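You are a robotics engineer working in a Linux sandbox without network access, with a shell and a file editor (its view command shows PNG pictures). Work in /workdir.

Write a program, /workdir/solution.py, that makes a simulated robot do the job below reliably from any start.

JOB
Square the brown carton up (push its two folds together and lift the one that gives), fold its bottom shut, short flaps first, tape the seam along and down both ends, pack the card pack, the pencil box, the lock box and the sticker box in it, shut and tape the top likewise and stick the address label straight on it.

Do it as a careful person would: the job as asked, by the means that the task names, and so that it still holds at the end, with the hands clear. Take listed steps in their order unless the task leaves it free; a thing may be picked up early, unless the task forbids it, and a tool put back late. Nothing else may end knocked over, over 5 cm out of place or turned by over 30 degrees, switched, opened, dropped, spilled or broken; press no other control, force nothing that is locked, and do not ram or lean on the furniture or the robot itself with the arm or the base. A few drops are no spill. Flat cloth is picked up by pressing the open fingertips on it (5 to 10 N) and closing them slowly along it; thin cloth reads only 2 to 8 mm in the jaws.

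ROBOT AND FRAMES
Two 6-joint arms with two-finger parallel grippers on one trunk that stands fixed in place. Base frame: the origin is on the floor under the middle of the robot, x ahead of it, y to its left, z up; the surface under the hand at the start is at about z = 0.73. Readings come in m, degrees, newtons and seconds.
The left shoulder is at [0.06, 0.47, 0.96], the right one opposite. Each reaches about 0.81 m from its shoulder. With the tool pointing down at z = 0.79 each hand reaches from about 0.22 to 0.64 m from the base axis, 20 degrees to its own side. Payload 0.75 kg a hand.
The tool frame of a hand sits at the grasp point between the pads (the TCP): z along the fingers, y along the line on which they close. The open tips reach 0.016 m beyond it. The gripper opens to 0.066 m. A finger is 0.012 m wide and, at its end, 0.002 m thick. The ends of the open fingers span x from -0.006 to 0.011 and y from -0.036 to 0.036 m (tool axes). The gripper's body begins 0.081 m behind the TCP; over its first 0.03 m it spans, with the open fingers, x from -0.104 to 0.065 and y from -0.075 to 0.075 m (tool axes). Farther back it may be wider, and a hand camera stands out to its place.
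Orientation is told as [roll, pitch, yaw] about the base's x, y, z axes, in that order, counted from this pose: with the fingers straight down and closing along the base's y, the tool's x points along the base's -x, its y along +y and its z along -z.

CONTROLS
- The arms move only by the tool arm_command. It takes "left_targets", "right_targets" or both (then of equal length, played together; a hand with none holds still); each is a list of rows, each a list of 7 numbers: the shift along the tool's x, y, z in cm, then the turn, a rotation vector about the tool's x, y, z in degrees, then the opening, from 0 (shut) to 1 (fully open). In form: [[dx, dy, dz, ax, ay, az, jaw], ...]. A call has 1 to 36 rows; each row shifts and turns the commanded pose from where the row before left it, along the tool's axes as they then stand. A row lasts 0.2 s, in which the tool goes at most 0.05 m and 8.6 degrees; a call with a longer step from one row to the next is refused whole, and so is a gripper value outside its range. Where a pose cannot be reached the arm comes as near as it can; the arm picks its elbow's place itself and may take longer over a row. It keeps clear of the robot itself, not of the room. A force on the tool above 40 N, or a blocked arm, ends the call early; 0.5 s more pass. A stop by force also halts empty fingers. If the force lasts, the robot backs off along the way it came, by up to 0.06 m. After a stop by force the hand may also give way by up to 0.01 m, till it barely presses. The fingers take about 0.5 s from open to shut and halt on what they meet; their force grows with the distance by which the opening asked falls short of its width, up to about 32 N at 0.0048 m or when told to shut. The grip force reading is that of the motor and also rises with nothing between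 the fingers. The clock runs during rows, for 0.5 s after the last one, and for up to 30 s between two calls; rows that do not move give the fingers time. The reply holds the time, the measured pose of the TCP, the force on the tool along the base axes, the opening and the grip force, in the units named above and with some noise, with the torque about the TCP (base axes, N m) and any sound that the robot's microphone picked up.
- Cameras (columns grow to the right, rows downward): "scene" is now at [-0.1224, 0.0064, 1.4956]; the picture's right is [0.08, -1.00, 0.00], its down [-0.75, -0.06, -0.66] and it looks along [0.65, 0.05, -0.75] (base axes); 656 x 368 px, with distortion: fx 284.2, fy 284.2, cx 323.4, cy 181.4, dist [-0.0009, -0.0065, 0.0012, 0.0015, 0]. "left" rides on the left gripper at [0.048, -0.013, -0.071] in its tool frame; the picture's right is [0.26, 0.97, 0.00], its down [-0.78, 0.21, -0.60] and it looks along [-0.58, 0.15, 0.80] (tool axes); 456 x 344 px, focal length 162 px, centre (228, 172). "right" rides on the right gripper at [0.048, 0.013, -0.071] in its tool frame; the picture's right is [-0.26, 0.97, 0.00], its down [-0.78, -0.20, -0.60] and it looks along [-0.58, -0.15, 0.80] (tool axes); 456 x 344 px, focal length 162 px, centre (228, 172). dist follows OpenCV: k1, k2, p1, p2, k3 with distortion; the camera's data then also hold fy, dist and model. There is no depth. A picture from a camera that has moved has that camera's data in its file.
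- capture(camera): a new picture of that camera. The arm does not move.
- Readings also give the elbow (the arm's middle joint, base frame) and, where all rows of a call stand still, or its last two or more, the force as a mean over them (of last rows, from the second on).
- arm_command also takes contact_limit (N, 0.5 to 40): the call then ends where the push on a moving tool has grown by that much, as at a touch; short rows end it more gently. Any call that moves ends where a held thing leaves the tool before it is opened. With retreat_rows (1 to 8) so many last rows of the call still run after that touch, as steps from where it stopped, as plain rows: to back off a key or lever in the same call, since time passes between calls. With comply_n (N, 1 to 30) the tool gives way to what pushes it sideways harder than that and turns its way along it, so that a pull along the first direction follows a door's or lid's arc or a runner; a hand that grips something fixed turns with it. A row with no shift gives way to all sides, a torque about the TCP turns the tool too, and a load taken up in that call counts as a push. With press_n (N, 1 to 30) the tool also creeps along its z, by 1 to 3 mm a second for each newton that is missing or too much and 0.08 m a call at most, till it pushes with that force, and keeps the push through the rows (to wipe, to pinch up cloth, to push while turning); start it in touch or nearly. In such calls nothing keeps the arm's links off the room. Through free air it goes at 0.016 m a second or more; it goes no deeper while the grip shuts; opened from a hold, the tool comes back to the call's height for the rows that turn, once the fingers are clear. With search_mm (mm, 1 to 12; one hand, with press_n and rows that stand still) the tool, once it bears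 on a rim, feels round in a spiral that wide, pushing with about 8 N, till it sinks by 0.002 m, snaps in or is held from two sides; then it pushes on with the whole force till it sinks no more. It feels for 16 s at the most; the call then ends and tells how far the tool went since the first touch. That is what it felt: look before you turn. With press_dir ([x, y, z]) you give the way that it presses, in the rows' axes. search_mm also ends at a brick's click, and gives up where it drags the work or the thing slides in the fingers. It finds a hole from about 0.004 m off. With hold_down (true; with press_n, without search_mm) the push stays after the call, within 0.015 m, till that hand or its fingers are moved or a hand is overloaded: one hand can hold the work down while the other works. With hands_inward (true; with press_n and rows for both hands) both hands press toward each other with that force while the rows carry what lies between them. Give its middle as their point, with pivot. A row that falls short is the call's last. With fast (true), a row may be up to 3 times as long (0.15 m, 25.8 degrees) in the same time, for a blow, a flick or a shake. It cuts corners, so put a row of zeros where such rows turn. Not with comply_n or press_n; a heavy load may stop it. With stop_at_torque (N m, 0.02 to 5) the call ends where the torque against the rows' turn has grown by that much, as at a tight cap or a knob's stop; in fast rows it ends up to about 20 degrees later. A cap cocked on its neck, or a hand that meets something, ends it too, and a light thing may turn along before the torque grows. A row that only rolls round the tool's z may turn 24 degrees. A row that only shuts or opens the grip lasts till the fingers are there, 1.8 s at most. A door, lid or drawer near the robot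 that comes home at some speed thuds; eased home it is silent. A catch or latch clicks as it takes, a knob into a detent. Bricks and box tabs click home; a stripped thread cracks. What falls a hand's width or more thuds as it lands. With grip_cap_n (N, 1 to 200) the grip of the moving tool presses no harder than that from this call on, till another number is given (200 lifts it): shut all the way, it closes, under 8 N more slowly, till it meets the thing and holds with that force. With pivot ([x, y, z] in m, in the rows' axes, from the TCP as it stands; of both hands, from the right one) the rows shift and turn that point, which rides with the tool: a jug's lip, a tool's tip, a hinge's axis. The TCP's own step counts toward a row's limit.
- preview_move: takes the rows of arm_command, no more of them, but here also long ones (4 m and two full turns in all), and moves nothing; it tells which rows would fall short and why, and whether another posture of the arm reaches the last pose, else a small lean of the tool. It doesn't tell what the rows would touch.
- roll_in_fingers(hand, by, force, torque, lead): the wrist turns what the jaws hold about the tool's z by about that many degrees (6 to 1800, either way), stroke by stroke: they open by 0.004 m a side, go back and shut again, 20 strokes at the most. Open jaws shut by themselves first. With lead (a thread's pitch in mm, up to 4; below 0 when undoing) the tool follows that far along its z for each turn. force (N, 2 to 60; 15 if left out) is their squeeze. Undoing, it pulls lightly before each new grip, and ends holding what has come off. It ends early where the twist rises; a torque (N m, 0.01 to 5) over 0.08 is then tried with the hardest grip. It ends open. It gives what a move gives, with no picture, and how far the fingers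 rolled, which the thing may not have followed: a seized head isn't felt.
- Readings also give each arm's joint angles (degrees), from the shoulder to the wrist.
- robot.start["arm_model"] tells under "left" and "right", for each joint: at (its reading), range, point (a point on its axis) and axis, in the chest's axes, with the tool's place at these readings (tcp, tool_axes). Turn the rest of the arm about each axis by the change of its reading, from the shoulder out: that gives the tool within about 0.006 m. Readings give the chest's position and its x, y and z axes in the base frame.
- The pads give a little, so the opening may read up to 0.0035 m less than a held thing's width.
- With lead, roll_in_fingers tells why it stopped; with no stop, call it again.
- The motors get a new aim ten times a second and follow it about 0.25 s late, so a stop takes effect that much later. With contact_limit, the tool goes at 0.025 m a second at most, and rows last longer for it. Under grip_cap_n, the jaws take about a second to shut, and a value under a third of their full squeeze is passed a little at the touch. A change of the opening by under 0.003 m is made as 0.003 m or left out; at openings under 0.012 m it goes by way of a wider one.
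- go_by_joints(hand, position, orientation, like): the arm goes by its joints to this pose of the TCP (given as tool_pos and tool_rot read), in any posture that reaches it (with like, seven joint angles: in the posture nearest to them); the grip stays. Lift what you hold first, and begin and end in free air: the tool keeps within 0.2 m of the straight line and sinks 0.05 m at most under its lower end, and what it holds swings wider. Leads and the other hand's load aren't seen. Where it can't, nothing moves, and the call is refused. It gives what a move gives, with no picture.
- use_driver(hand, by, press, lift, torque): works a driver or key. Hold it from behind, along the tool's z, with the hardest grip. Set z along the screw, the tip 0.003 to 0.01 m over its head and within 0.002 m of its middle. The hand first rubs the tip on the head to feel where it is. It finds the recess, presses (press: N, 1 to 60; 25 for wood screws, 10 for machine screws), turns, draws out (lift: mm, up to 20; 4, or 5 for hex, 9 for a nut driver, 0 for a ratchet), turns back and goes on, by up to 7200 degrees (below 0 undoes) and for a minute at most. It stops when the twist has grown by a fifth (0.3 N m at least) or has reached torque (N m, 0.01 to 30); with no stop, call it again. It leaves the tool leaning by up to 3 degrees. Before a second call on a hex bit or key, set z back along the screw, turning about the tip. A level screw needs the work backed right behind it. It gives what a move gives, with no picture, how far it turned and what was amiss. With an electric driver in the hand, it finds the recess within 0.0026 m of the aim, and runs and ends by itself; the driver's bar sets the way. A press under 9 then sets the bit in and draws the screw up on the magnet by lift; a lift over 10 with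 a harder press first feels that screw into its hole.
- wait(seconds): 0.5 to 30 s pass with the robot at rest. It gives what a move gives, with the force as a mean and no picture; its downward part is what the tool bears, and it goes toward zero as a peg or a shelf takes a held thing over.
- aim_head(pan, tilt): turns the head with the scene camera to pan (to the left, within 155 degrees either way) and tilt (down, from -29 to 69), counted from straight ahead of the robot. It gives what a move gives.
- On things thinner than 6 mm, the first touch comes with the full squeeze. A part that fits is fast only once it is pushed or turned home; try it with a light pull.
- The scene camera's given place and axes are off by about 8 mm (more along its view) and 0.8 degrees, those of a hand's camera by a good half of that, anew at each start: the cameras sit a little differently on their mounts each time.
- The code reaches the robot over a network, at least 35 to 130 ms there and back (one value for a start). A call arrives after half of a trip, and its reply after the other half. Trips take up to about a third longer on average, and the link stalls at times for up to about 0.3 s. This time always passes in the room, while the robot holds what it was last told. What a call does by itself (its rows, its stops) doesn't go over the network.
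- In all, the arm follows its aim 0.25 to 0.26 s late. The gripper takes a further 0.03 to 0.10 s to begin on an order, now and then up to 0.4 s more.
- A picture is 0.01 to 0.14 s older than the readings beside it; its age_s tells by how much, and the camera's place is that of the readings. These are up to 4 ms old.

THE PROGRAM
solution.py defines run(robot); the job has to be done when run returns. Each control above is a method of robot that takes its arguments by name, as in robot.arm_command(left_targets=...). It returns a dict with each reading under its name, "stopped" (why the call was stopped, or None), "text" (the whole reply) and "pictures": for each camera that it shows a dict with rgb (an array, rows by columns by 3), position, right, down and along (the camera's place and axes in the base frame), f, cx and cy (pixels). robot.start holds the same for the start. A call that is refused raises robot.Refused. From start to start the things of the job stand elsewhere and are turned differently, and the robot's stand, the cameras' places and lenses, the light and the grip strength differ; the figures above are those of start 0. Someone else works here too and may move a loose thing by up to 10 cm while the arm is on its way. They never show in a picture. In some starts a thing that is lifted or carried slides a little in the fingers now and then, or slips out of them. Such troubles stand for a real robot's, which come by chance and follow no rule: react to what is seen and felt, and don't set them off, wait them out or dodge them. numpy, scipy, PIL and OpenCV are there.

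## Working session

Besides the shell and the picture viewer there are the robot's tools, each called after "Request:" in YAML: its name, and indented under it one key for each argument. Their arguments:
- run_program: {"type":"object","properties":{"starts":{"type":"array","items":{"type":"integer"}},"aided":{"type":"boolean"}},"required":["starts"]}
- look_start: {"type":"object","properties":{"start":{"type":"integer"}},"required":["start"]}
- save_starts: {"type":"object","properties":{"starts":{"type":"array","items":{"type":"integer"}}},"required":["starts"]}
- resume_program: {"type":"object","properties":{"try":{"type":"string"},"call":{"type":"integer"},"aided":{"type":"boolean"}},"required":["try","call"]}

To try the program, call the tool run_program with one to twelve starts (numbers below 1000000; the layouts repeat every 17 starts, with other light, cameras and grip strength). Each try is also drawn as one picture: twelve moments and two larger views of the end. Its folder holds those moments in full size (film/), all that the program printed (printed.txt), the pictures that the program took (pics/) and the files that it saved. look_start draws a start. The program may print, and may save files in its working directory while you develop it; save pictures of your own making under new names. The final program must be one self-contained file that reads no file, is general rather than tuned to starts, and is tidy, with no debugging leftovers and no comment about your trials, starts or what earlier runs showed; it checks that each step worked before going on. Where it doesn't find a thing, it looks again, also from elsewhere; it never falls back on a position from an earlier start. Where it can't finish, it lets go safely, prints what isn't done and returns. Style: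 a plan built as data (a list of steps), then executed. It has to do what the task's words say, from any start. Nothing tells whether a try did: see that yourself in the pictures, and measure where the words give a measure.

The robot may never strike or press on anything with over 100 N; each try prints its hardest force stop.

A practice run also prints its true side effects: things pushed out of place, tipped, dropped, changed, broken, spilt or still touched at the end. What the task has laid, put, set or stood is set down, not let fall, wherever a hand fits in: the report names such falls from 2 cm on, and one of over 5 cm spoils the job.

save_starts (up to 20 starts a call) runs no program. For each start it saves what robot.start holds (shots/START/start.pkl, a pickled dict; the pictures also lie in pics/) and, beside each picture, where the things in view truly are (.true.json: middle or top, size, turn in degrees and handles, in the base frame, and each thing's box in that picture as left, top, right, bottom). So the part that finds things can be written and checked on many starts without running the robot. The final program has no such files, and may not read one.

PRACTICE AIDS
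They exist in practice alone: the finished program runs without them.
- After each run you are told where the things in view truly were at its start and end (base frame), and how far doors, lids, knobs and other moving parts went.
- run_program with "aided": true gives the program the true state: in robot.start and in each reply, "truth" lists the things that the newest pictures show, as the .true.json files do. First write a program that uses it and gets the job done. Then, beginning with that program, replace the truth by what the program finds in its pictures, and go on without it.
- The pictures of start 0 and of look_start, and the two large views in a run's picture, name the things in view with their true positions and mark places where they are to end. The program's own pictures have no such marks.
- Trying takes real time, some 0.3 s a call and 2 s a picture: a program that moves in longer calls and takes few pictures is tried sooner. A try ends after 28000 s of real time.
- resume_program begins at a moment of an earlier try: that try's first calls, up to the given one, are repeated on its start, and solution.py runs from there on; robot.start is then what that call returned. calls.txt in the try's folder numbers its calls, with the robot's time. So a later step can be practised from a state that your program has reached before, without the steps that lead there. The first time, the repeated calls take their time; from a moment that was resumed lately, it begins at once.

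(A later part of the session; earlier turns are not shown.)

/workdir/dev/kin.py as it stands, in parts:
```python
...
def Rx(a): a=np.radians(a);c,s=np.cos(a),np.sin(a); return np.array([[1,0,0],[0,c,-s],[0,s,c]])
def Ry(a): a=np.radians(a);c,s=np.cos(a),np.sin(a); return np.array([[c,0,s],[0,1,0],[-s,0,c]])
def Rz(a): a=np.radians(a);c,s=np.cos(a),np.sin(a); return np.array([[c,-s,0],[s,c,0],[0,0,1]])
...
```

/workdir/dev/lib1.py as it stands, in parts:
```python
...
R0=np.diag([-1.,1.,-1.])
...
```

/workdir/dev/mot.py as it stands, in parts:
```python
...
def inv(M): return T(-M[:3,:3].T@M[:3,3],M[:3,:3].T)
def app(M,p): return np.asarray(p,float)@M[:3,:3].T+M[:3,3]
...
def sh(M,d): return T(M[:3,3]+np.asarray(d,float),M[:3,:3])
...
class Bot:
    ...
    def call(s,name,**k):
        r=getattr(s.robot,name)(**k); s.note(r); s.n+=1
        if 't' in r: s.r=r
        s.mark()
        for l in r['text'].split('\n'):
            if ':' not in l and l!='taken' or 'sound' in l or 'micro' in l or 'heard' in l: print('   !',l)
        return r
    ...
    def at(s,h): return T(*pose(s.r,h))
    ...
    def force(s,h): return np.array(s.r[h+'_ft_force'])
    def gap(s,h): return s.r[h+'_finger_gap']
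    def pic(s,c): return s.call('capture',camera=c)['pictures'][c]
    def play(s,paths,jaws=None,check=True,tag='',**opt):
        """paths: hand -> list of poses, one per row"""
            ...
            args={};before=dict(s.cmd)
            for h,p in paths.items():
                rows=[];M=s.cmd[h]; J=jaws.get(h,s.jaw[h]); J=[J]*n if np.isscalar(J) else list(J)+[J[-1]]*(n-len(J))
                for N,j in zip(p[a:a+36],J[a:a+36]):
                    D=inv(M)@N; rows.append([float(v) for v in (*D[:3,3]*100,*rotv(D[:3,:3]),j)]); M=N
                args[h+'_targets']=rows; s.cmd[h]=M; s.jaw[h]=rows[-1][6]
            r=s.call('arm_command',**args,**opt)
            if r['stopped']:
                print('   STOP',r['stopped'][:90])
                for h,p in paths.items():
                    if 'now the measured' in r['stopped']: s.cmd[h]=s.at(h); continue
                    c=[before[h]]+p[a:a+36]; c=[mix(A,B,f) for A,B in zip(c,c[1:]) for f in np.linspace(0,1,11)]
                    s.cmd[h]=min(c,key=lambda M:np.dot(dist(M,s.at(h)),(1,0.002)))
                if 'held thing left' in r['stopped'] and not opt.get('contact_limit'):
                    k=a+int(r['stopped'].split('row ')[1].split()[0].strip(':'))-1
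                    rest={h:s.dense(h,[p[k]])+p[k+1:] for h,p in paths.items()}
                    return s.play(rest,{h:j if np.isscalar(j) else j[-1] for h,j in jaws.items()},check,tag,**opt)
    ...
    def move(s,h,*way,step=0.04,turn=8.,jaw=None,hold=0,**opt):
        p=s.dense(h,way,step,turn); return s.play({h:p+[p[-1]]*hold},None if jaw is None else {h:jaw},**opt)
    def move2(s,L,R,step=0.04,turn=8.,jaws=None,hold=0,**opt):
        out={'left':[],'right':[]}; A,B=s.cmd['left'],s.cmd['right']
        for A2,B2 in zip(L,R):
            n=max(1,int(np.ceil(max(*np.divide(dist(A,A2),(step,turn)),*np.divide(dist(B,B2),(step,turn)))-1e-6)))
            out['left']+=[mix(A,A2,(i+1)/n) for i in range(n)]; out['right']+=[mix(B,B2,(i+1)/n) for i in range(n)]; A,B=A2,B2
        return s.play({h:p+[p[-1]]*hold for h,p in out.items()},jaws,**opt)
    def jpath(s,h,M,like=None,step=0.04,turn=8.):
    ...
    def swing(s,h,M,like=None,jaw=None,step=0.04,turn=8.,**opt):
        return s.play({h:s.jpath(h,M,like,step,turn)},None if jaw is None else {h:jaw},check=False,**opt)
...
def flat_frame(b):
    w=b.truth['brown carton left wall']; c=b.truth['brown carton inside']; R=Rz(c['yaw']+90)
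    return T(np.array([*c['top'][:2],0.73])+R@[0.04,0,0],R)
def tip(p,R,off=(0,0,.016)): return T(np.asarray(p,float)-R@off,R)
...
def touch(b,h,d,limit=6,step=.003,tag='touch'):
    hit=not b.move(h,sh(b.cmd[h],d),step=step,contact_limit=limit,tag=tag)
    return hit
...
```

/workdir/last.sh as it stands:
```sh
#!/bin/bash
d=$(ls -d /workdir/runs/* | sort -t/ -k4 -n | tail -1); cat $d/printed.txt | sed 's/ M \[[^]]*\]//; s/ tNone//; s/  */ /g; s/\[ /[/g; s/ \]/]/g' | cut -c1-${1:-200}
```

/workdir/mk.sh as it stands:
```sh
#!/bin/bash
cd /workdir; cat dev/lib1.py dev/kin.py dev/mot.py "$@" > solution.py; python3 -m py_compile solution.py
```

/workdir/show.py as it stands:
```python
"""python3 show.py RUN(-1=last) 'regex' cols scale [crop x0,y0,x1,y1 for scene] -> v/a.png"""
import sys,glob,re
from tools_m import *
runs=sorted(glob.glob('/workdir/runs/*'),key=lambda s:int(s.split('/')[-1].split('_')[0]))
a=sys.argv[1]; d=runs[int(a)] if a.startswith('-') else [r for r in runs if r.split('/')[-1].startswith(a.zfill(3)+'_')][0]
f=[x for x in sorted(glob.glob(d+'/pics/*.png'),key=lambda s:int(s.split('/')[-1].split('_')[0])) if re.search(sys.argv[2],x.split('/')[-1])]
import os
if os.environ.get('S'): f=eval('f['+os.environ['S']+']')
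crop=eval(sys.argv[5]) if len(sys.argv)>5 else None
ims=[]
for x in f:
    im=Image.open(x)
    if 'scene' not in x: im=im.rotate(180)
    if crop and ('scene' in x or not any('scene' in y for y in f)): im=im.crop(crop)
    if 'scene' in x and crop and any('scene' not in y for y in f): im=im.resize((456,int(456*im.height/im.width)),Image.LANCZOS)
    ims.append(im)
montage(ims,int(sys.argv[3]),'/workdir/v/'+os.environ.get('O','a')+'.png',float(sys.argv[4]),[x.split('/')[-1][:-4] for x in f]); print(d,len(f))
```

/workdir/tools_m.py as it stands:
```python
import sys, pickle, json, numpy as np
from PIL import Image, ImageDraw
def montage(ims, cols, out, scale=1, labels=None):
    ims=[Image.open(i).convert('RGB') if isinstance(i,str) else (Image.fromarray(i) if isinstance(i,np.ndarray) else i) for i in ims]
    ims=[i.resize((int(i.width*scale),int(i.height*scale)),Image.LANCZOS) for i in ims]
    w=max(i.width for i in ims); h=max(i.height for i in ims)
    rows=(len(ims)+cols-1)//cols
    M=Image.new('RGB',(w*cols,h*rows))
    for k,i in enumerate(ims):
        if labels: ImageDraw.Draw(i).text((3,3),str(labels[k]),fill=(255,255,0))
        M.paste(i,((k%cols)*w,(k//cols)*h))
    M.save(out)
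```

View /workdir/v/a.png

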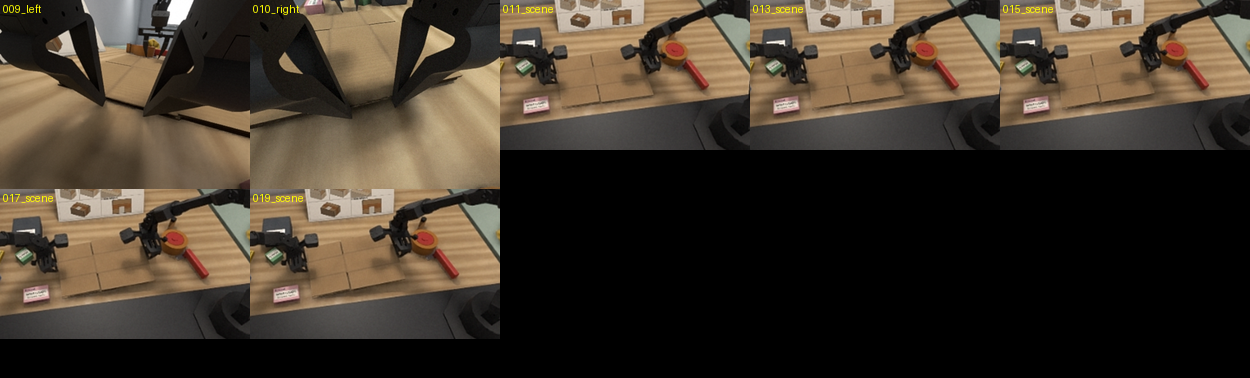

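```bash
cd /workdir && cat > dev/e11.py <<'EOF'
def body(b):
    C=flat_frame(b); b.verbose=False
    b.call('aim_head',pan=-8,tilt=52)
    RL=lambda t:Rz(-90)@Ry(-t)@R0; RR=lambda t:Rz(90)@Ry(-t)@R0
    cor=(-.006,0,.016)
    L=lambda y,z,t: C@tip([0,y,z],RL(t),cor); R=lambda y,z,t: C@tip([0,y,z],RR(t),cor)
    first=True
    for tl,tr,hl,hr,lift in[(21,0,0,.002,.025),(21,20,0,.002,.025),(10,0,0,.002,.025),(30,0,0,.002,.025),(21,0,.003,.002,.025),(21,-15,0,.002,.025),(21,0,0,.002,.07),(21,20,0,.006,.025)]:
        if first: b.play({'left':b.jpath('left',L(.12,.05,tl)),'right':b.jpath('right',R(-.275,.05,tr))},{'left':.7,'right':.7},tag='over'); first=False
        b.move2([L(.12,.04,tl),L(.12,.022,tl)],[R(-.272,.04,tr),R(-.272,.022,tr)],step=.012,tag='down')
        touch(b,'left',[0,0,-.035]); touch(b,'right',[0,0,-.035])
        zl=app(inv(C)@b.at('left'),cor)[2]; zr=app(inv(C)@b.at('right'),cor)[2]
        b.move2([L(.113,zl+hl,tl)],[R(-.243,zr+hr,tr)],step=.005,tag='in')
        b.move('right',R(-.23,zr+hr+lift*.5,tr),R(-.225+lift*.1,zr+hr+lift,tr),step=.005,tag='lift')
        o=[]
        for k in range(8):
            b.pic('scene'); th=b.fresh['brown carton left wall']['now']; F=b.force('right'); o.append(f"{F[1]:.0f}N/{th:.0f}")
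            if th>10 or F[1]<-27 or k==7: break
            b.move('right',sh(b.cmd['right'],[0,.006,0.001]),step=.003)
        print((tl,tr,hl,hr,lift),'zl zr',round(zl*1000),round(zr*1000),' '.join(o),'Fl',b.force('left'))
        b.move('right',R(-.235,zr+.02,tr),R(-.25,zr+.004,tr),R(-.272,zr+.008,tr),step=.008)
        b.move2([L(.125,.02,tl)],[R(-.275,.02,tr)]); b.pic('scene'); C=flat_frame(b)
EOF
./mk.sh dev/e11.py; sed -i "s/print('   STOP',r\['stopped'\]\[:90\])/if 'as was asked' not in r['stopped']: print('   STOP',r['stopped'][:90])/" dev/mot.py; ./mk.sh dev/e11.py && python3 dev/fake.py 12 | cut -c1-150 | tail -4
```

```text
(21, -15, 0, 0.002, 0.025) zl zr -13 -13 0N/2 0N/2 0N/2 0N/2 0N/2 0N/2 0N/2 0N/2 Fl [ 0.3 -0.6  0.9]
(21, 0, 0, 0.002, 0.07) zl zr -13 -13 0N/2 0N/2 0N/2 0N/2 0N/2 0N/2 0N/2 0N/2 Fl [ 0.3 -0.6  0.9]
(21, 20, 0, 0.006, 0.025) zl zr -13 -13 0N/2 0N/2 0N/2 0N/2 0N/2 0N/2 0N/2 0N/2 Fl [ 0.3 -0.6  0.9]
real 0                                                                                                                                                
```

Request:
run_program:
  starts: [12]
  aided: true

```text
start 12: the program ran to its end; ended at 205 s after 182 calls; force stops 0; side effects: none; picture: runs/015_start12/film.png
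truly, at the start (base frame, m): card pack middle [0.282, 0.125, 0.742], turned -87.0 degrees; brown carton inside top [0.347, -0.075, 0.808], turned -90.0 degrees; pencil box middle [0.469, 0.301, 0.739], turned 163.0 degrees; lock box middle [0.365, 0.3, 0.746], turned 152.0 degrees; sticker box middle [0.468, 0.176, 0.744], turned 128.0 degrees; address label middle [0.53, 0.16, 0.806], turned -90.0 degrees; brown carton left bottom flap middle [0.307, -0.045, 0.738], turned to 0.0 degrees (shut 90.0, open 0.0); brown carton front bottom flap middle [0.303, -0.075, 0.732], turned to 0.0 degrees (shut 90.0, open 0.0); brown carton left wall middle [0.387, -0.045, 0.738], turned to 2.0 degrees (shut 90.0, open 0.0); brown carton back bottom flap middle [0.303, -0.225, 0.741], turned to 0.0 degrees (shut 90.0, open 0.0); brown carton back wall middle [0.387, -0.225, 0.741], turned to 178.0 degrees (shut 90.0, open 0.0); brown carton left top flap middle [0.467, -0.045, 0.738], turned to 0.0 degrees (shut 90.0, open 0.0); brown carton front top flap middle [0.471, -0.075, 0.732], turned to 0.0 degrees (shut 90.0, open 0.0); label feeder middle [0.583, 0.16, 0.767], turned -90.0 degrees; brown carton back top flap middle [0.471, -0.225, 0.741], turned to 0.0 degrees (shut 90.0, open 0.0)
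truly, at the end (base frame, m): card pack middle [0.274, 0.156, 0.742], turned -82.0 degrees; brown carton inside top [0.338, 0.014, 0.808], turned -82.0 degrees; pencil box middle [0.469, 0.301, 0.739], turned 163.0 degrees; lock box middle [0.365, 0.3, 0.746], turned 152.0 degrees; sticker box middle [0.468, 0.176, 0.744], turned 128.0 degrees; address label middle [0.53, 0.16, 0.806], turned -90.0 degrees; brown carton left wall middle [0.373, 0.049, 0.738], turned to 2.0 degrees (shut 90.0, open 0.0); brown carton right wall middle [0.403, -0.159, 0.734], turned to 2.0 degrees (shut 90.0, open 0.0); brown carton left top flap middle [0.452, 0.061, 0.738], turned to 0.0 degrees (shut 90.0, open 0.0); brown carton left bottom flap middle [0.294, 0.038, 0.738], turned to 0.0 degrees (shut 90.0, open 0.0); brown carton right bottom flap middle [0.324, -0.17, 0.734], turned to -0.1 degrees (shut 90.0, open 0.0); brown carton back wall middle [0.399, -0.129, 0.741], turned to 178.0 degrees (shut 90.0, open 0.0); brown carton front top flap middle [0.46, 0.032, 0.732], turned to 0.1 degrees (shut 90.0, open 0.0); brown carton front bottom flap middle [0.294, 0.007, 0.732], turned to 0.1 degrees (shut 90.0, open 0.0); brown carton back bottom flap middle [0.316, -0.141, 0.741], turned to 0.1 degrees (shut 90.0, open 0.0); brown carton back top flap middle [0.482, -0.117, 0.741], turned to 0.1 degrees (shut 90.0, open 0.0)
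truly, parts that move: brown carton left bottom flap turns from 90 (shut) to 0 (open) degrees: 0 at the start, 0 to 0 on the way, 0 at the end; brown carton front bottom flap turns from 90 (shut) to 0 (open) degrees: 0 at the start, 0 to 0.1 on the way, 0.1 at the end; brown carton left wall turns from 90 (shut) to 0 (open) degrees: 2 at the start, 2 to 10.4 on the way, 2 at the end; brown carton back bottom flap turns from 90 (shut) to 0 (open) degrees: 0 at the start, 0 to 0.1 on the way, 0.1 at the end; brown carton back wall turns from 90 (shut) to 0 (open) degrees: 178 at the start, 169.7 to 178 on the way, 178 at the end; brown carton left top flap turns from 90 (shut) to 0 (open) degrees: 0 at the start, 0 to 0 on the way, 0 at the end; brown carton front top flap turns from 90 (shut) to 0 (open) degrees: 0 at the start, 0 to 0.1 on the way, 0.1 at the end; brown carton back top flap turns from 90 (shut) to 0 (open) degrees: 0 at the start, 0 to 0.1 on the way, 0.1 at the end
/2 -14N/2 -16N/2 -18N/2 -21N/2 -23N/10 Fl [-4.1 13.4 12.6]
(10, 0, 0, 0.002, 0.025) zl zr 1 1 -5N/2 -7N/2 -10N/2 -12N/2 -15N/2 -17N/2 -19N/2 -21N/2 Fl [-3.6 10.   6.9]
(30, 0, 0, 0.002, 0.025) zl zr 6 1 -1N/2 -2N/2 -2N/2 -2N/2 -3N/2 -4N/2 -4N/2 -4N/2 Fl [-2.1  2.1  1. ]
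(21, 0, 0.003, 0.002, 0.025) zl zr 3 1 -1N/2 -1N/2 -1N/2 -3N/2 -3N/2 -5N/2 -4N/2 -4N/2 Fl [-1.2  1.4  0. ]
(21, -15, 0, 0.002, 0.025) zl zr 3 -3 -1N/2 -2N/2 -3N/2 -5N/2 -4N/2 -4N/2 -6N/2 -6N/2 Fl [-1.8  2.4  1.4]
(21, 0, 0, 0.002, 0.07) zl zr 3 1 -0N/2 -2N/2 -4N/2 -5N/2 -4N/2 -4N/2 -4N/2 -5N/2 Fl [-1.4  2.5  0.9]
(21, 20, 0, 0.006, 0.025) zl zr 3 7 -1N/2 -1N/2 -1N/2 -2N/2 -3N/2 -3N/2 -3N/2 -4N/2 Fl [-2.2  1.8  0.2]
real 241
```

```bash
cd /workdir && ./last.sh | head -5; S=8:60:4 python3 show.py -1 'scene' 4 1 [220,110,520,290]
```

```text
(21, 0, 0, 0.002, 0.025) zl zr 2 1 -6N/2 -10N/2 -13N/2 -15N/2 -19N/2 -21N/2 -23N/2 -25N/2 Fl [-3.3 14.6 11.2]
(21, 20, 0, 0.002, 0.025) zl zr 2 7 -10N/2 -14N/2 -16N/2 -18N/2 -21N/2 -23N/10 Fl [-4.1 13.4 12.6]
(10, 0, 0, 0.002, 0.025) zl zr 1 1 -5N/2 -7N/2 -10N/2 -12N/2 -15N/2 -17N/2 -19N/2 -21N/2 Fl [-3.6 10. 6.9]
(30, 0, 0, 0.002, 0.025) zl zr 6 1 -1N/2 -2N/2 -2N/2 -2N/2 -3N/2 -4N/2 -4N/2 -4N/2 Fl [-2.1 2.1 1.]
(21, 0, 0.003, 0.002, 0.025) zl zr 3 1 -1N/2 -1N/2 -1N/2 -3N/2 -3N/2 -5N/2 -4N/2 -4N/2 Fl [-1.2 1.4 0.]
/workdir/runs/015_start12 13
```

View /workdir/v/a.png

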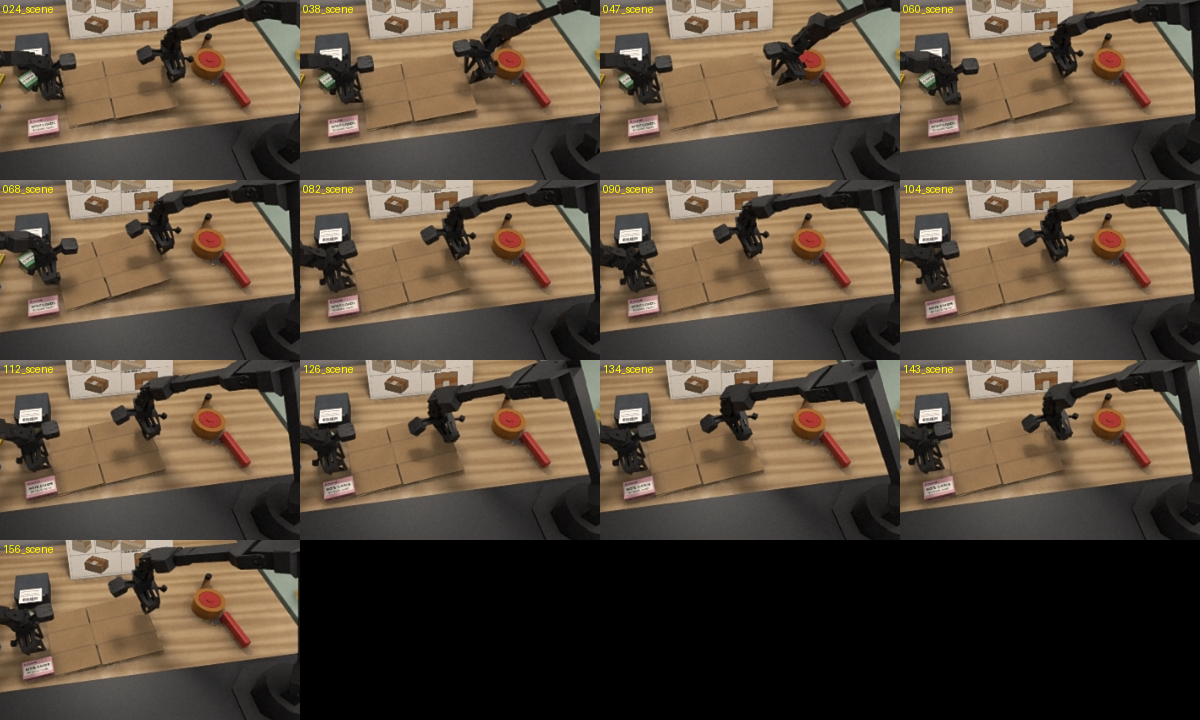

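```bash
cd /workdir && cat > dev/dump.py <<'EOF'
"""dump.py RUN a b : readings of calls a..b"""
exec(open('dev/lib1.py').read()); import sys,glob
L=pickle.load(open(glob.glob('runs/'+sys.argv[1]+'*')[0]+'/log.pkl','rb'))
f=lambda v,k=1:','.join(f'{x*k:.0f}' for x in v)
for i,(n,k,r) in enumerate(L):
    if not int(sys.argv[2])<=i<=int(sys.argv[3]): continue
    if 't' in r: print(i,n[:3],' | '.join(f"{h[0]} {f(r[h+'_tool_pos'],1000)} F {f(r[h+'_ft_force'])} g{r[h+'_finger_gap']*1000:.0f}" for h in('left','right') if h+'_targets' in k or len(sys.argv)>4),(r['stopped'] or '')[:60])
    elif n=='capture': print(i,[(t['name'][-9:],f(t.get('centre',t.get('top')),1000),t.get('yaw',t.get('now'))) for t in r.get('truth',[]) if t['name'] in('brown carton inside','brown carton left wall')])
EOF
python3 dev/dump.py 015 62 84 b
```

```text
62 [('on inside', '355,-26,815', -82.0), ('left wall', '390,5,743', 2.1)]
63 arm l 387,88,746 F -4,10,7 g46 | r 435,-274,779 F -4,-21,3 g46 
64 [('on inside', '355,-25,815', -81.0), ('left wall', '391,6,743', 2.1)]
65 arm l 382,80,746 F -2,4,2 g46 | r 424,-317,750 F 4,3,-3 g46 
66 arm l 378,86,758 F 4,-5,-2 g46 | r 425,-320,760 F 5,3,-2 g46 
67 [('on inside', '348,-38,808', -83.0), ('left wall', '384,-4,738', 2.0)]
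68 arm l 375,96,770 F 1,-0,2 g46 | r 426,-308,770 F -3,-2,2 g46 
69 arm l 372,98,746 F -2,1,1 g46 | r 426,-308,770 F 1,0,-0 g46 stopped in row 9 (left hand): the force on the tool changed 
70 arm l 373,98,746 F -0,1,0 g46 | r 427,-307,747 F -2,0,4 g46 stopped in row 12 (right hand): the force on the tool change
71 arm l 374,96,747 F -4,4,2 g46 | r 423,-281,751 F -5,-4,2 g46 
72 arm l 374,96,748 F -3,3,2 g46 | r 417,-265,766 F 0,-1,-4 g46 
73 [('on inside', '345,-22,808', -83.0), ('left wall', '381,12,738', 2.0)]
74 arm l 374,95,748 F -3,2,1 g46 | r 417,-257,770 F -2,-2,-3 g46 
75 [('on inside', '345,-22,808', -83.0), ('left wall', '381,12,738', 2.0)]
76 arm l 374,95,748 F -2,4,1 g46 | r 419,-251,773 F -3,-2,-1 g46 
77 [('on inside', '345,-22,808', -83.0), ('left wall', '381,12,738', 2.0)]
78 arm l 374,95,748 F -2,3,1 g46 | r 419,-245,776 F -3,-2,0 g46 
79 [('on inside', '345,-22,808', -83.0), ('left wall', '381,12,738', 2.0)]
80 arm l 374,95,748 F -2,3,0 g46 | r 420,-239,779 F -4,-3,1 g46 
81 [('on inside', '345,-22,808', -83.0), ('left wall', '381,12,738', 2.0)]
82 arm l 374,95,748 F -2,3,1 g46 | r 421,-233,782 F -5,-4,2 g46 
83 [('on inside', '345,-22,808', -83.0), ('left wall', '381,12,738', 2.0)]
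84 arm l 374,94,748 F -2,2,2 g46 | r 421,-226,782 F -4,-4,1 g46 
```

```bash
cd /workdir
cat > dev/e12.py <<'EOF'
def body(b):
    C=flat_frame(b); b.verbose=False
    b.call('aim_head',pan=-8,tilt=52)
    first=True
    for gl,gr,t in[(.004,.014,30),(.0,.014,30),(.004,.010,30),(.004,.018,30),(.008,.014,30)]:
        cl=(0,-gl/2-.002,.016); cr=(0,gr/2+.002,.016)
        L=lambda y,z: C@tip([0,y,z],Rx(-t)@R0,cl); R=lambda y,z: C@tip([0,y,z],Rx(t)@R0,cr)
        J={'left':gl/.066,'right':gr/.066}
        if first: b.play({'left':b.jpath('left',L(.12,.05)),'right':b.jpath('right',R(-.265,.05))},J,tag='over'); first=False
        b.move2([L(.118,.04),L(.118,.022)],[R(-.265,.04),R(-.265,.027)],step=.012,jaws=J,tag='down')
        touch(b,'left',[0,0,-.035]); touch(b,'right',[0,0,-.035])
        zl=app(inv(C)@b.at('left'),cl)[2]; zr=app(inv(C)@b.at('right'),cr)[2]
        b.move2([L(.085,zl-.001)],[R(-.263,zr-.003)],step=.005,tag='in')
        print('heights',round((app(inv(C)@b.at('left'),cl)[2]-zl)*1000,1),round((app(inv(C)@b.at('right'),cr)[2]-zr)*1000,1),b.force('left'),b.force('right'),b.gap('left'),b.gap('right')); b.pic('left'); b.pic('right')
        b.move('right',R(-.252,zr+.012),R(-.24,zr+.045),step=.005,tag='lift')
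        o=[]
        for k in range(8):
            b.pic('scene'); th=b.fresh['brown carton left wall']['now']; F=b.force('right'); o.append(f"{F[1]:.0f}N/{th:.0f}")
            if th>8 or F[1]<-29 or k==7: break
            b.move('right',sh(b.cmd['right'],[0,.007,0.001]),step=.003)
        print((gl,gr,t),'zl zr',round(zl*1000),round(zr*1000),' '.join(o),'Fl',b.force('left')); b.pic('left'); b.pic('right')
        b.move('right',R(-.245,zr+.02),R(-.265,zr+.004),R(-.285,zr+.008),step=.008)
        b.move2([L(.115,.02)],[R(-.285,.025)]); b.pic('scene'); C=flat_frame(b)
EOF
./mk.sh dev/e12.py && python3 dev/fake.py 12 | cut -c1-150 | tail -3
```

```text
heights -1.0 -3.0 [ 0.3 -0.6  0.9] [ 0.1  0.3 -1. ] 0.008 0.014
(0.008, 0.014, 30) zl zr -13 -8 0N/2 0N/2 0N/2 0N/2 0N/2 0N/2 0N/2 0N/2 Fl [ 0.3 -0.6  0.9]
real 0                                                                                                                                                
```

Request:
run_program:
  starts: [12]
  aided: true

```text
start 12: the program ran to its end; ended at 134 s after 137 calls; force stops 0; side effects: parcel gun is still touched; picture: runs/016_start12/film.png
truly, at the start (base frame, m): card pack middle [0.282, 0.125, 0.742], turned -87.0 degrees; brown carton inside top [0.347, -0.075, 0.808], turned -90.0 degrees; pencil box middle [0.469, 0.301, 0.739], turned 163.0 degrees; lock box middle [0.365, 0.3, 0.746], turned 152.0 degrees; sticker box middle [0.468, 0.176, 0.744], turned 128.0 degrees; address label middle [0.53, 0.16, 0.806], turned -90.0 degrees; brown carton left bottom flap middle [0.307, -0.045, 0.738], turned to 0.0 degrees (shut 90.0, open 0.0); brown carton front bottom flap middle [0.303, -0.075, 0.732], turned to 0.0 degrees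 (shut 90.0, open 0.0); brown carton left wall middle [0.387, -0.045, 0.738], turned to 2.0 degrees (shut 90.0, open 0.0); brown carton back bottom flap middle [0.303, -0.225, 0.741], turned to 0.0 degrees (shut 90.0, open 0.0); brown carton back wall middle [0.387, -0.225, 0.741], turned to 178.0 degrees (shut 90.0, open 0.0); brown carton left top flap middle [0.467, -0.045, 0.738], turned to 0.0 degrees (shut 90.0, open 0.0); brown carton front top flap middle [0.471, -0.075, 0.732], turned to 0.0 degrees (shut 90.0, open 0.0); label feeder middle [0.583, 0.16, 0.767], turned -90.0 degrees; brown carton back top flap middle [0.471, -0.225, 0.741], turned to 0.0 degrees (shut 90.0, open 0.0)
truly, at the end (base frame, m): brown carton middle [0.387, -0.122, 0.732], turned -90.0 degrees; card pack middle [0.282, 0.125, 0.742], turned -87.0 degrees; brown carton inside top [0.347, -0.122, 0.808], turned -90.0 degrees; pencil box middle [0.469, 0.301, 0.739], turned 163.0 degrees; lock box middle [0.365, 0.3, 0.746], turned 152.0 degrees; sticker box middle [0.468, 0.176, 0.744], turned 128.0 degrees; address label middle [0.53, 0.16, 0.806], turned -90.0 degrees; red tape gun middle [0.407, -0.483, 0.762], turned 7.0 degrees; brown carton right wall middle [0.385, -0.302, 0.734], turned to 2.0 degrees (shut 90.0, open 0.0); brown carton left wall middle [0.387, -0.092, 0.738], turned to 2.0 degrees (shut 90.0, open 0.0); brown carton left top flap middle [0.467, -0.093, 0.738], turned to 0.0 degrees (shut 90.0, open 0.0); brown carton right top flap middle [0.465, -0.303, 0.734], turned to -0.0 degrees (shut 90.0, open 0.0); brown carton back wall middle [0.386, -0.272, 0.741], turned to 178.0 degrees (shut 90.0, open 0.0); brown carton right bottom flap middle [0.305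, -0.302, 0.734], turned to -0.0 degrees (shut 90.0, open 0.0); brown carton left bottom flap middle [0.307, -0.091, 0.738], turned to 0.0 degrees (shut 90.0, open 0.0); brown carton back top flap middle [0.469, -0.273, 0.741], turned to 0.0 degrees (shut 90.0, open 0.0)
truly, parts that move: brown carton left bottom flap turns from 90 (shut) to 0 (open) degrees: 0 at the start, 0 to 0 on the way, 0 at the end; brown carton front bottom flap turns from 90 (shut) to 0 (open) degrees: 0 at the start, 0 to 0 on the way, 0 at the end; brown carton left wall turns from 90 (shut) to 0 (open) degrees: 2 at the start, 2 to 2 on the way, 2 at the end; brown carton back bottom flap turns from 90 (shut) to 0 (open) degrees: 0 at the start, 0 to 0 on the way, 0 at the end; brown carton back wall turns from 90 (shut) to 0 (open) degrees: 178 at the start, 178 to 178 on the way, 178 at the end; brown carton left top flap turns from 90 (shut) to 0 (open) degrees: 0 at the start, 0 to 0 on the way, 0 at the end; brown carton front top flap turns from 90 (shut) to 0 (open) degrees: 0 at the start, 0 to 0 on the way, 0 at the end; brown carton back top flap turns from 90 (shut) to 0 (open) degrees: 0 at the start, 0 to 0 on the way, 0 at the end
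2 -1N/2 -1N/2 -1N/2 -1N/2 -1N/2 Fl [-2.5  2.5  1.7]
heights 1.9 0.0 [-4.6  5.6  4.7] [-5.3 -1.2  6.6] 0.0 0.0137
(0.0, 0.014, 30) zl zr -3 21 0N/2 0N/2 -2N/2 -1N/2 -1N/2 -1N/2 -1N/2 -1N/2 Fl [-2.9  4.4  3.1]
heights 0.7 0.2 [-4.6  6.1  2.9] [-1.7 -0.4  1.4] 0.0041 0.01
(0.004, 0.01, 30) zl zr 0 21 -1N/2 -0N/2 -1N/2 -1N/2 -1N/2 -1N/2 -2N/2 -1N/2 Fl [-1.7  3.2  1.5]
heights 0.8 0.2 [-4.9  6.3  1.7] [ 1.4  0.5 -2.6] 0.0041 0.0174
(0.004, 0.018, 30) zl zr 0 31 -0N/2 -2N/2 -0N/2 -1N/2 -0N/2 -1N/2 -0N/2 -1N/2 Fl [-2.5  3.5  1.3]
heights 1.4 0.2 [-5.1  7.3  2.9] [ 3.3 -1.1 -3.5] 0.0081 0.0129
(0.008, 0.014, 30) zl zr 2 32 -0N/2 -1N/2 0N/2 -1N/2 -0N/2 -1N/2 -1N/2 -1N/2 Fl [-2.2  3.3  1.9]
real 177
```

```bash
cd /workdir && ./last.sh;  S=2:10 python3 show.py -1 'left|right' 4 0.66
```

```text
heights -0.3 -0.0 [-3.4 6.2 2.3] [-5.9 -1.6 6.8] 0.0033 0.0137
(0.004, 0.014, 30) zl zr 0 21 0N/2 -1N/2 -1N/2 -1N/2 -1N/2 -1N/2 -1N/2 -1N/2 Fl [-2.5 2.5 1.7]
heights 1.9 0.0 [-4.6 5.6 4.7] [-5.3 -1.2 6.6] 0.0 0.0137
(0.0, 0.014, 30) zl zr -3 21 0N/2 0N/2 -2N/2 -1N/2 -1N/2 -1N/2 -1N/2 -1N/2 Fl [-2.9 4.4 3.1]
heights 0.7 0.2 [-4.6 6.1 2.9] [-1.7 -0.4 1.4] 0.0041 0.01
(0.004, 0.01, 30) zl zr 0 21 -1N/2 -0N/2 -1N/2 -1N/2 -1N/2 -1N/2 -2N/2 -1N/2 Fl [-1.7 3.2 1.5]
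heights 0.8 0.2 [-4.9 6.3 1.7] [1.4 0.5 -2.6] 0.0041 0.0174
(0.004, 0.018, 30) zl zr 0 31 -0N/2 -2N/2 -0N/2 -1N/2 -0N/2 -1N/2 -0N/2 -1N/2 Fl [-2.5 3.5 1.3]
heights 1.4 0.2 [-5.1 7.3 2.9] [3.3 -1.1 -3.5] 0.0081 0.0129
(0.008, 0.014, 30) zl zr 2 32 -0N/2 -1N/2 0N/2 -1N/2 -0N/2 -1N/2 -1N/2 -1N/2 Fl [-2.2 3.3 1.9]
real 177 
/workdir/runs/016_start12 8
```

View /workdir/v/a.png

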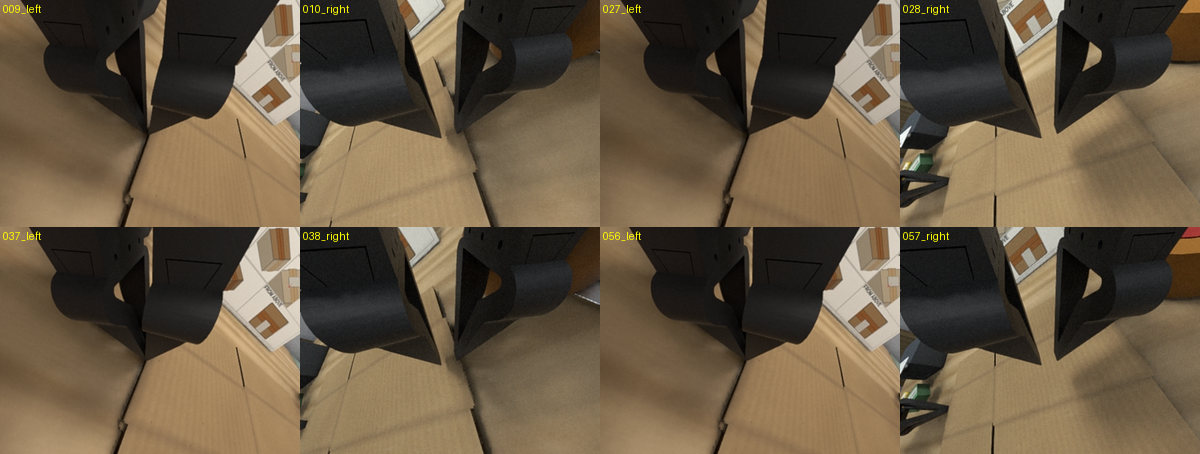

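```bash
cd /workdir && python3 - <<'EOF'
s=open('dev/e12.py').read()
s=s.replace("    first=True\n","""    first=True
    D=lambda y,z: C@tip([0,y,z],Rz(45)@R0)
    b.swing('right',D(-.09,.05),tag='over'); b.move('right',D(-.09,.003),step=.008,tag='press'); b.move('right',D(-.025,.003),step=.008,tag='drag')
    b.move('right',D(-.025,.06),tag='up'); b.pic('scene'); C=flat_frame(b)
""").replace("R(-.265,.05)","R(-.262,.05)").replace("R(-.285,","R(-.275,")
open('dev/e12.py','w').write(s)
EOF
./mk.sh dev/e12.py
```

```text
(no output)
```

Request:
run_program:
  starts: [12]
  aided: true

```text
start 12: the program ran to its end; ended at 145 s after 142 calls; force stops 0; side effects: none; picture: runs/017_start12/film.png
truly, at the start (base frame, m): card pack middle [0.282, 0.125, 0.742], turned -87.0 degrees; brown carton inside top [0.347, -0.075, 0.808], turned -90.0 degrees; pencil box middle [0.469, 0.301, 0.739], turned 163.0 degrees; lock box middle [0.365, 0.3, 0.746], turned 152.0 degrees; sticker box middle [0.468, 0.176, 0.744], turned 128.0 degrees; address label middle [0.53, 0.16, 0.806], turned -90.0 degrees; brown carton left bottom flap middle [0.307, -0.045, 0.738], turned to 0.0 degrees (shut 90.0, open 0.0); brown carton front bottom flap middle [0.303, -0.075, 0.732], turned to 0.0 degrees (shut 90.0, open 0.0); brown carton left wall middle [0.387, -0.045, 0.738], turned to 2.0 degrees (shut 90.0, open 0.0); brown carton back bottom flap middle [0.303, -0.225, 0.741], turned to 0.0 degrees (shut 90.0, open 0.0); brown carton back wall middle [0.387, -0.225, 0.741], turned to 178.0 degrees (shut 90.0, open 0.0); brown carton left top flap middle [0.467, -0.045, 0.738], turned to 0.0 degrees (shut 90.0, open 0.0); brown carton front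 top flap middle [0.471, -0.075, 0.732], turned to 0.0 degrees (shut 90.0, open 0.0); label feeder middle [0.583, 0.16, 0.767], turned -90.0 degrees; brown carton back top flap middle [0.471, -0.225, 0.741], turned to 0.0 degrees (shut 90.0, open 0.0)
truly, at the end (base frame, m): brown carton middle [0.409, -0.041, 0.732], turned -87.0 degrees; card pack middle [0.282, 0.128, 0.742], turned -87.0 degrees; brown carton inside top [0.369, -0.043, 0.808], turned -87.0 degrees; pencil box middle [0.469, 0.301, 0.739], turned 163.0 degrees; lock box middle [0.365, 0.3, 0.746], turned 152.0 degrees; sticker box middle [0.468, 0.176, 0.744], turned 128.0 degrees; address label middle [0.53, 0.16, 0.806], turned -90.0 degrees; brown carton right wall middle [0.417, -0.221, 0.734], turned to 2.0 degrees (shut 90.0, open 0.0); brown carton left wall middle [0.407, -0.011, 0.738], turned to 2.0 degrees (shut 90.0, open 0.0); brown carton back wall middle [0.416, -0.191, 0.741], turned to 178.0 degrees (shut 90.0, open 0.0); brown carton right bottom flap middle [0.337, -0.225, 0.734], turned to 0.2 degrees (shut 90.0, open 0.0); brown carton right top flap middle [0.497, -0.217, 0.735], turned to 0.2 degrees (shut 90.0, open 0.0); brown carton left top flap middle [0.487, -0.007, 0.739], turned to -0.4 degrees (shut 90.0, open 0.0); brown carton left bottom flap middle [0.327, -0.015, 0.738], turned to 0.1 degrees (shut 90.0, open 0.0); brown carton back bottom flap middle [0.332, -0.195, 0.741], turned to 0.2 degrees (shut 90.0, open 0.0); brown carton back top flap middle [0.5, -0.187, 0.741], turned to 0.1 degrees (shut 90.0, open 0.0)
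truly, parts that move: brown carton left bottom flap turns from 90 (shut) to 0 (open) degrees: 0 at the start, 0 to 0.1 on the way, 0.1 at the end; brown carton front bottom flap turns from 90 (shut) to 0 (open) degrees: 0 at the start, 0 to 0.3 on the way, 0.3 at the end; brown carton left wall turns from 90 (shut) to 0 (open) degrees: 2 at the start, 2 to 2 on the way, 2 at the end; brown carton back bottom flap turns from 90 (shut) to 0 (open) degrees: 0 at the start, 0 to 0.2 on the way, 0.2 at the end; brown carton back wall turns from 90 (shut) to 0 (open) degrees: 178 at the start, 178 to 178 on the way, 178 at the end; brown carton left top flap turns from 90 (shut) to 0 (open) degrees: 0 at the start, -0.4 to 0 on the way, -0.4 at the end; brown carton front top flap turns from 90 (shut) to 0 (open) degrees: 0 at the start, 0 to 0.5 on the way, 0.5 at the end; brown carton back top flap turns from 90 (shut) to 0 (open) degrees: 0 at the start, 0 to 0.1 on the way, 0.1 at the end
4N/2 -27N/2 -28N/2 -3N/2 Fl [-2.3  1.7  4.5]
heights 0.4 -0.1 [-3.5  5.3  2.3] [-6.8 -3.8  7.5] 0.0 0.0144
(0.0, 0.014, 30) zl zr -2 10 -1N/2 -1N/2 -1N/2 -0N/2 -2N/2 -3N/2 -2N/2 -3N/2 Fl [-3.1  1.8  1.5]
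heights -0.1 0.2 [-5.6  6.6  3.4] [-4.1 -2.4  4.6] 0.0037 0.0107
(0.004, 0.01, 30) zl zr 1 8 -0N/2 -0N/2 -1N/2 -1N/2 -1N/2 -2N/2 -2N/2 -2N/2 Fl [-2.3  3.9  1.7]
heights 0.8 0.1 [-4.2  5.5  2.8] [-2.5 -0.1  2.1] 0.0041 0.0185
(0.004, 0.018, 30) zl zr 0 12 -1N/2 -1N/2 -1N/2 -2N/2 -2N/2 -2N/2 -2N/2 -2N/2 Fl [-2.5  2.7  1.6]
heights -0.3 0.1 [-5.7  7.8  4.1] [-2.2 -0.6  2.2] 0.0078 0.0144
(0.008, 0.014, 30) zl zr 3 14 -1N/2 -2N/2 -1N/2 -1N/2 -1N/2 -1N/2 -1N/2 -2N/2 Fl [-2.7  2.4  2. ]
real 201
```

```bash
cd /workdir && ./last.sh | head -3;  S=2:10 python3 show.py -1 'left|right' 4 1.2 [100,100,356,290]
```

```text
heights 0.1 0.1 [-6.4 7.6 4.7] [-6.1 -4.1 8.6] 0.0033 0.0133
 STOP stopped in row 3 (right hand): the arm was blocked (hand on something outside); the comman
(0.004, 0.014, 30) zl zr 1 9 -10N/2 -12N/2 -17N/2 -19N/2 -24N/2 -27N/2 -28N/2 -3N/2 Fl [-2.3 1.7 4.5]
/workdir/runs/017_start12 8
```

View /workdir/v/a.png

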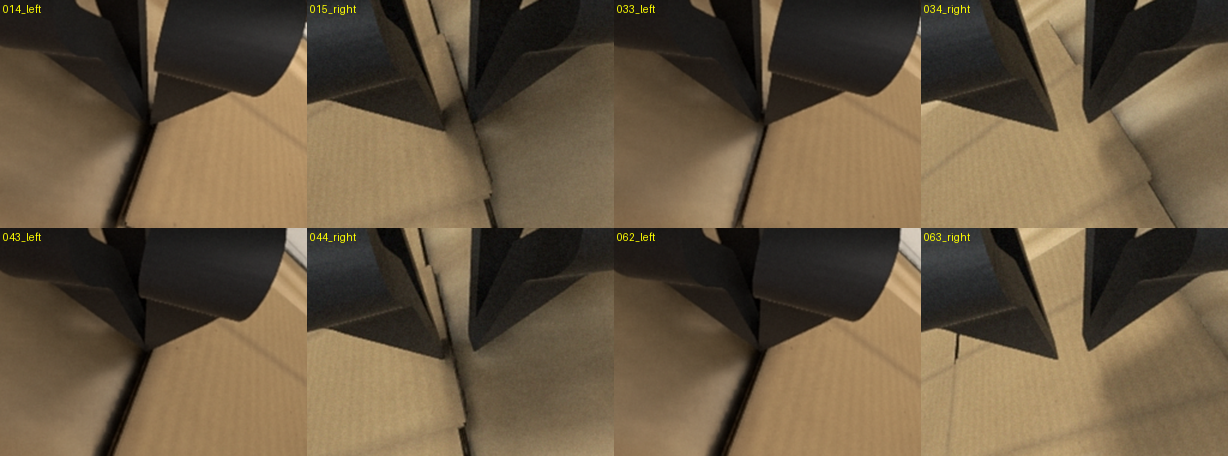

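```bash
cd /workdir
cat > dev/e11.py <<'EOF'
def body(b):
    C=flat_frame(b); b.verbose=False
    b.call('aim_head',pan=-8,tilt=52)
    RL=lambda t:Rz(-90)@Ry(-t)@R0; RR=lambda t:Rz(90)@Ry(-t)@R0
    cor=(-.006,0,.016)
    L=lambda y,z,t: C@tip([0,y,z],RL(t),cor); R=lambda y,z,t: C@tip([0,y,z],RR(t),cor)
    D=lambda y,z: C@tip([0,y,z],Rz(45)@R0)
    b.swing('right',D(-.09,.05),tag='over'); b.move('right',D(-.09,.003),step=.008,tag='press'); b.move('right',D(-.06,.003),step=.008,tag='drag')
    b.move('right',D(-.06,.06),tag='up'); b.pic('scene'); C=flat_frame(b)
    first=True
    for tl,tr,hl,hr,lift in[(5,25,0,.001,.04),(13,25,0,.001,.04),(5,33,0,.0,.04),(21,25,0,.001,.04),(5,18,0,.001,.04)]:
        if first: b.play({'left':b.jpath('left',L(.12,.05,tl)),'right':b.jpath('right',R(-.275,.05,tr))},{'left':.7,'right':.7},tag='over'); first=False
        b.move2([L(.118,.04,tl),L(.118,.022,tl)],[R(-.27,.04,tr),R(-.27,.027,tr)],step=.012,tag='down')
        touch(b,'left',[0,0,-.035]); touch(b,'right',[0,0,-.035])
        zl=app(inv(C)@b.at('left'),cor)[2]; zr=app(inv(C)@b.at('right'),cor)[2]
        b.move2([L(.095,zl+hl,tl)],[R(-.257,zr+hr,tr)],step=.005,tag='in')
        print('heights',round((app(inv(C)@b.at('left'),cor)[2]-zl)*1000,1),round((app(inv(C)@b.at('right'),cor)[2]-zr)*1000,1),b.force('left'),b.force('right'))
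        b.move('right',R(-.247,zr+hr+lift*.3,tr),R(-.243+lift*.1,zr+hr+lift,tr),step=.005,tag='lift')
        o=[]
        for k in range(8):
            b.pic('scene'); th=b.fresh['brown carton left wall']['now']; F=b.force('right'); o.append(f"{F[1]:.0f}N/{th:.0f}")
            if th>8 or F[1]<-25 or k==7: break
            b.move('right',sh(b.cmd['right'],[-.001,.006,0.001]),step=.003)
        print((tl,tr,hl,hr,lift),'zl zr',round(zl*1000),round(zr*1000),' '.join(o),'Fl',b.force('left')); b.pic('left'); b.pic('right')
        b.move('right',R(-.245,zr+.02,tr),R(-.26,zr+.004,tr),R(-.28,zr+.008,tr),step=.008)
        b.move2([L(.12,.02,tl)],[R(-.28,.025,tr)]); b.pic('scene'); C=flat_frame(b)
EOF
./mk.sh dev/e11.py
```

```text
(no output)
```

Request:
run_program:
  starts: [12]
  aided: true

```text
start 12: the program ran to its end; ended at 109 s after 92 calls; force stops 0; side effects: none; picture: runs/018_start12/film.png
truly, at the start (base frame, m): card pack middle [0.282, 0.125, 0.742], turned -87.0 degrees; brown carton inside top [0.347, -0.075, 0.808], turned -90.0 degrees; pencil box middle [0.469, 0.301, 0.739], turned 163.0 degrees; lock box middle [0.365, 0.3, 0.746], turned 152.0 degrees; sticker box middle [0.468, 0.176, 0.744], turned 128.0 degrees; address label middle [0.53, 0.16, 0.806], turned -90.0 degrees; brown carton left bottom flap middle [0.307, -0.045, 0.738], turned to 0.0 degrees (shut 90.0, open 0.0); brown carton front bottom flap middle [0.303, -0.075, 0.732], turned to 0.0 degrees (shut 90.0, open 0.0); brown carton left wall middle [0.387, -0.045, 0.738], turned to 2.0 degrees (shut 90.0, open 0.0); brown carton back bottom flap middle [0.303, -0.225, 0.741], turned to 0.0 degrees (shut 90.0, open 0.0); brown carton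 back wall middle [0.387, -0.225, 0.741], turned to 178.0 degrees (shut 90.0, open 0.0); brown carton left top flap middle [0.467, -0.045, 0.738], turned to 0.0 degrees (shut 90.0, open 0.0); brown carton front top flap middle [0.471, -0.075, 0.732], turned to 0.0 degrees (shut 90.0, open 0.0); label feeder middle [0.583, 0.16, 0.767], turned -90.0 degrees; brown carton back top flap middle [0.471, -0.225, 0.741], turned to 0.0 degrees (shut 90.0, open 0.0)
truly, at the end (base frame, m): brown carton middle [0.401, -0.084, 0.732], turned -84.0 degrees; card pack middle [0.282, 0.125, 0.742], turned -87.0 degrees; brown carton inside top [0.361, -0.088, 0.808], turned -84.0 degrees; pencil box middle [0.469, 0.301, 0.739], turned 163.0 degrees; lock box middle [0.365, 0.3, 0.746], turned 152.0 degrees; sticker box middle [0.468, 0.176, 0.744], turned 128.0 degrees; brown carton right wall middle [0.418, -0.264, 0.734], turned to 2.0 degrees (shut 90.0, open 0.0); brown carton left wall middle [0.398, -0.054, 0.738], turned to 2.0 degrees (shut 90.0, open 0.0); red tape gun middle [0.406, -0.476, 0.759], turned 10.0 degrees; brown carton right bottom flap middle [0.339, -0.271, 0.734], turned to -0.0 degrees (shut 90.0, open 0.0); brown carton left top flap middle [0.478, -0.046, 0.738], turned to 0.0 degrees (shut 90.0, open 0.0); brown carton back wall middle [0.415, -0.233, 0.741], turned to 178.0 degrees (shut 90.0, open 0.0); brown carton left bottom flap middle [0.318, -0.062, 0.738], turned to 0.0 degrees (shut 90.0, open 0.0); brown carton right top flap middle [0.498, -0.256, 0.734], turned to -0.0 degrees (shut 90.0, open 0.0); brown carton back bottom flap middle [0.332, -0.241, 0.741], turned to 0.0 degrees (shut 90.0, open 0.0); brown carton front top flap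 middle [0.484, -0.076, 0.732], turned to 0.0 degrees (shut 90.0, open 0.0)
truly, parts that move: brown carton left bottom flap turns from 90 (shut) to 0 (open) degrees: 0 at the start, 0 to 0 on the way, 0 at the end; brown carton front bottom flap turns from 90 (shut) to 0 (open) degrees: 0 at the start, 0 to 0 on the way, 0 at the end; brown carton left wall turns from 90 (shut) to 0 (open) degrees: 2 at the start, 2 to 15.4 on the way, 2 at the end; brown carton back bottom flap turns from 90 (shut) to 0 (open) degrees: 0 at the start, 0 to 0 on the way, 0 at the end; brown carton back wall turns from 90 (shut) to 0 (open) degrees: 178 at the start, 164.6 to 178 on the way, 178 at the end; brown carton left top flap turns from 90 (shut) to 0 (open) degrees: 0 at the start, 0 to 0 on the way, 0 at the end; brown carton front top flap turns from 90 (shut) to 0 (open) degrees: 0 at the start, 0 to 0 on the way, 0 at the end; brown carton back top flap turns from 90 (shut) to 0 (open) degrees: 0 at the start, 0 to 0 on the way, 0 at the end
heights 3.1 0.3 [-5.4  7.2  2. ] [-6.4 -9.2  7.8]
(5, 25, 0, 0.001, 0.04) zl zr 0 8 -9N/2 -10N/2 -14N/2 -15N/2 -16N/15 Fl [-3.4 11.1  5.8]
heights 2.2 0.2 [-6.   6.4  2.7] [-4.9 -8.6  6.3]
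(13, 25, 0, 0.001, 0.04) zl zr 1 8 -8N/5 -10N/12 Fl [-3.2  9.7  3.2]
heights 1.4 -0.1 [-5.7  9.4  3. ] [-2.1 -3.2  2.5]
(5, 33, 0, 0.0, 0.04) zl zr 0 16 -0N/2 0N/2 0N/2 0N/2 0N/2 -0N/2 -1N/2 -1N/2 Fl [-2.9  5.2  2.8]
heights 3.3 0.2 [-5.4  7.   3.8] [ 0.6 -1.8 -1.1]
(21, 25, 0, 0.001, 0.04) zl zr 2 8 -8N/2 -10N/10 Fl [-5.1  9.3  8.9]
heights 1.8 0.1 [-5.7  8.6  1.5] [-2.6 -6.8  5.8]
(5, 18, 0, 0.001, 0.04) zl zr 0 7 -6N/3 -9N/6 -11N/14 Fl [-4.2  9.3  5.2]
real 146
```

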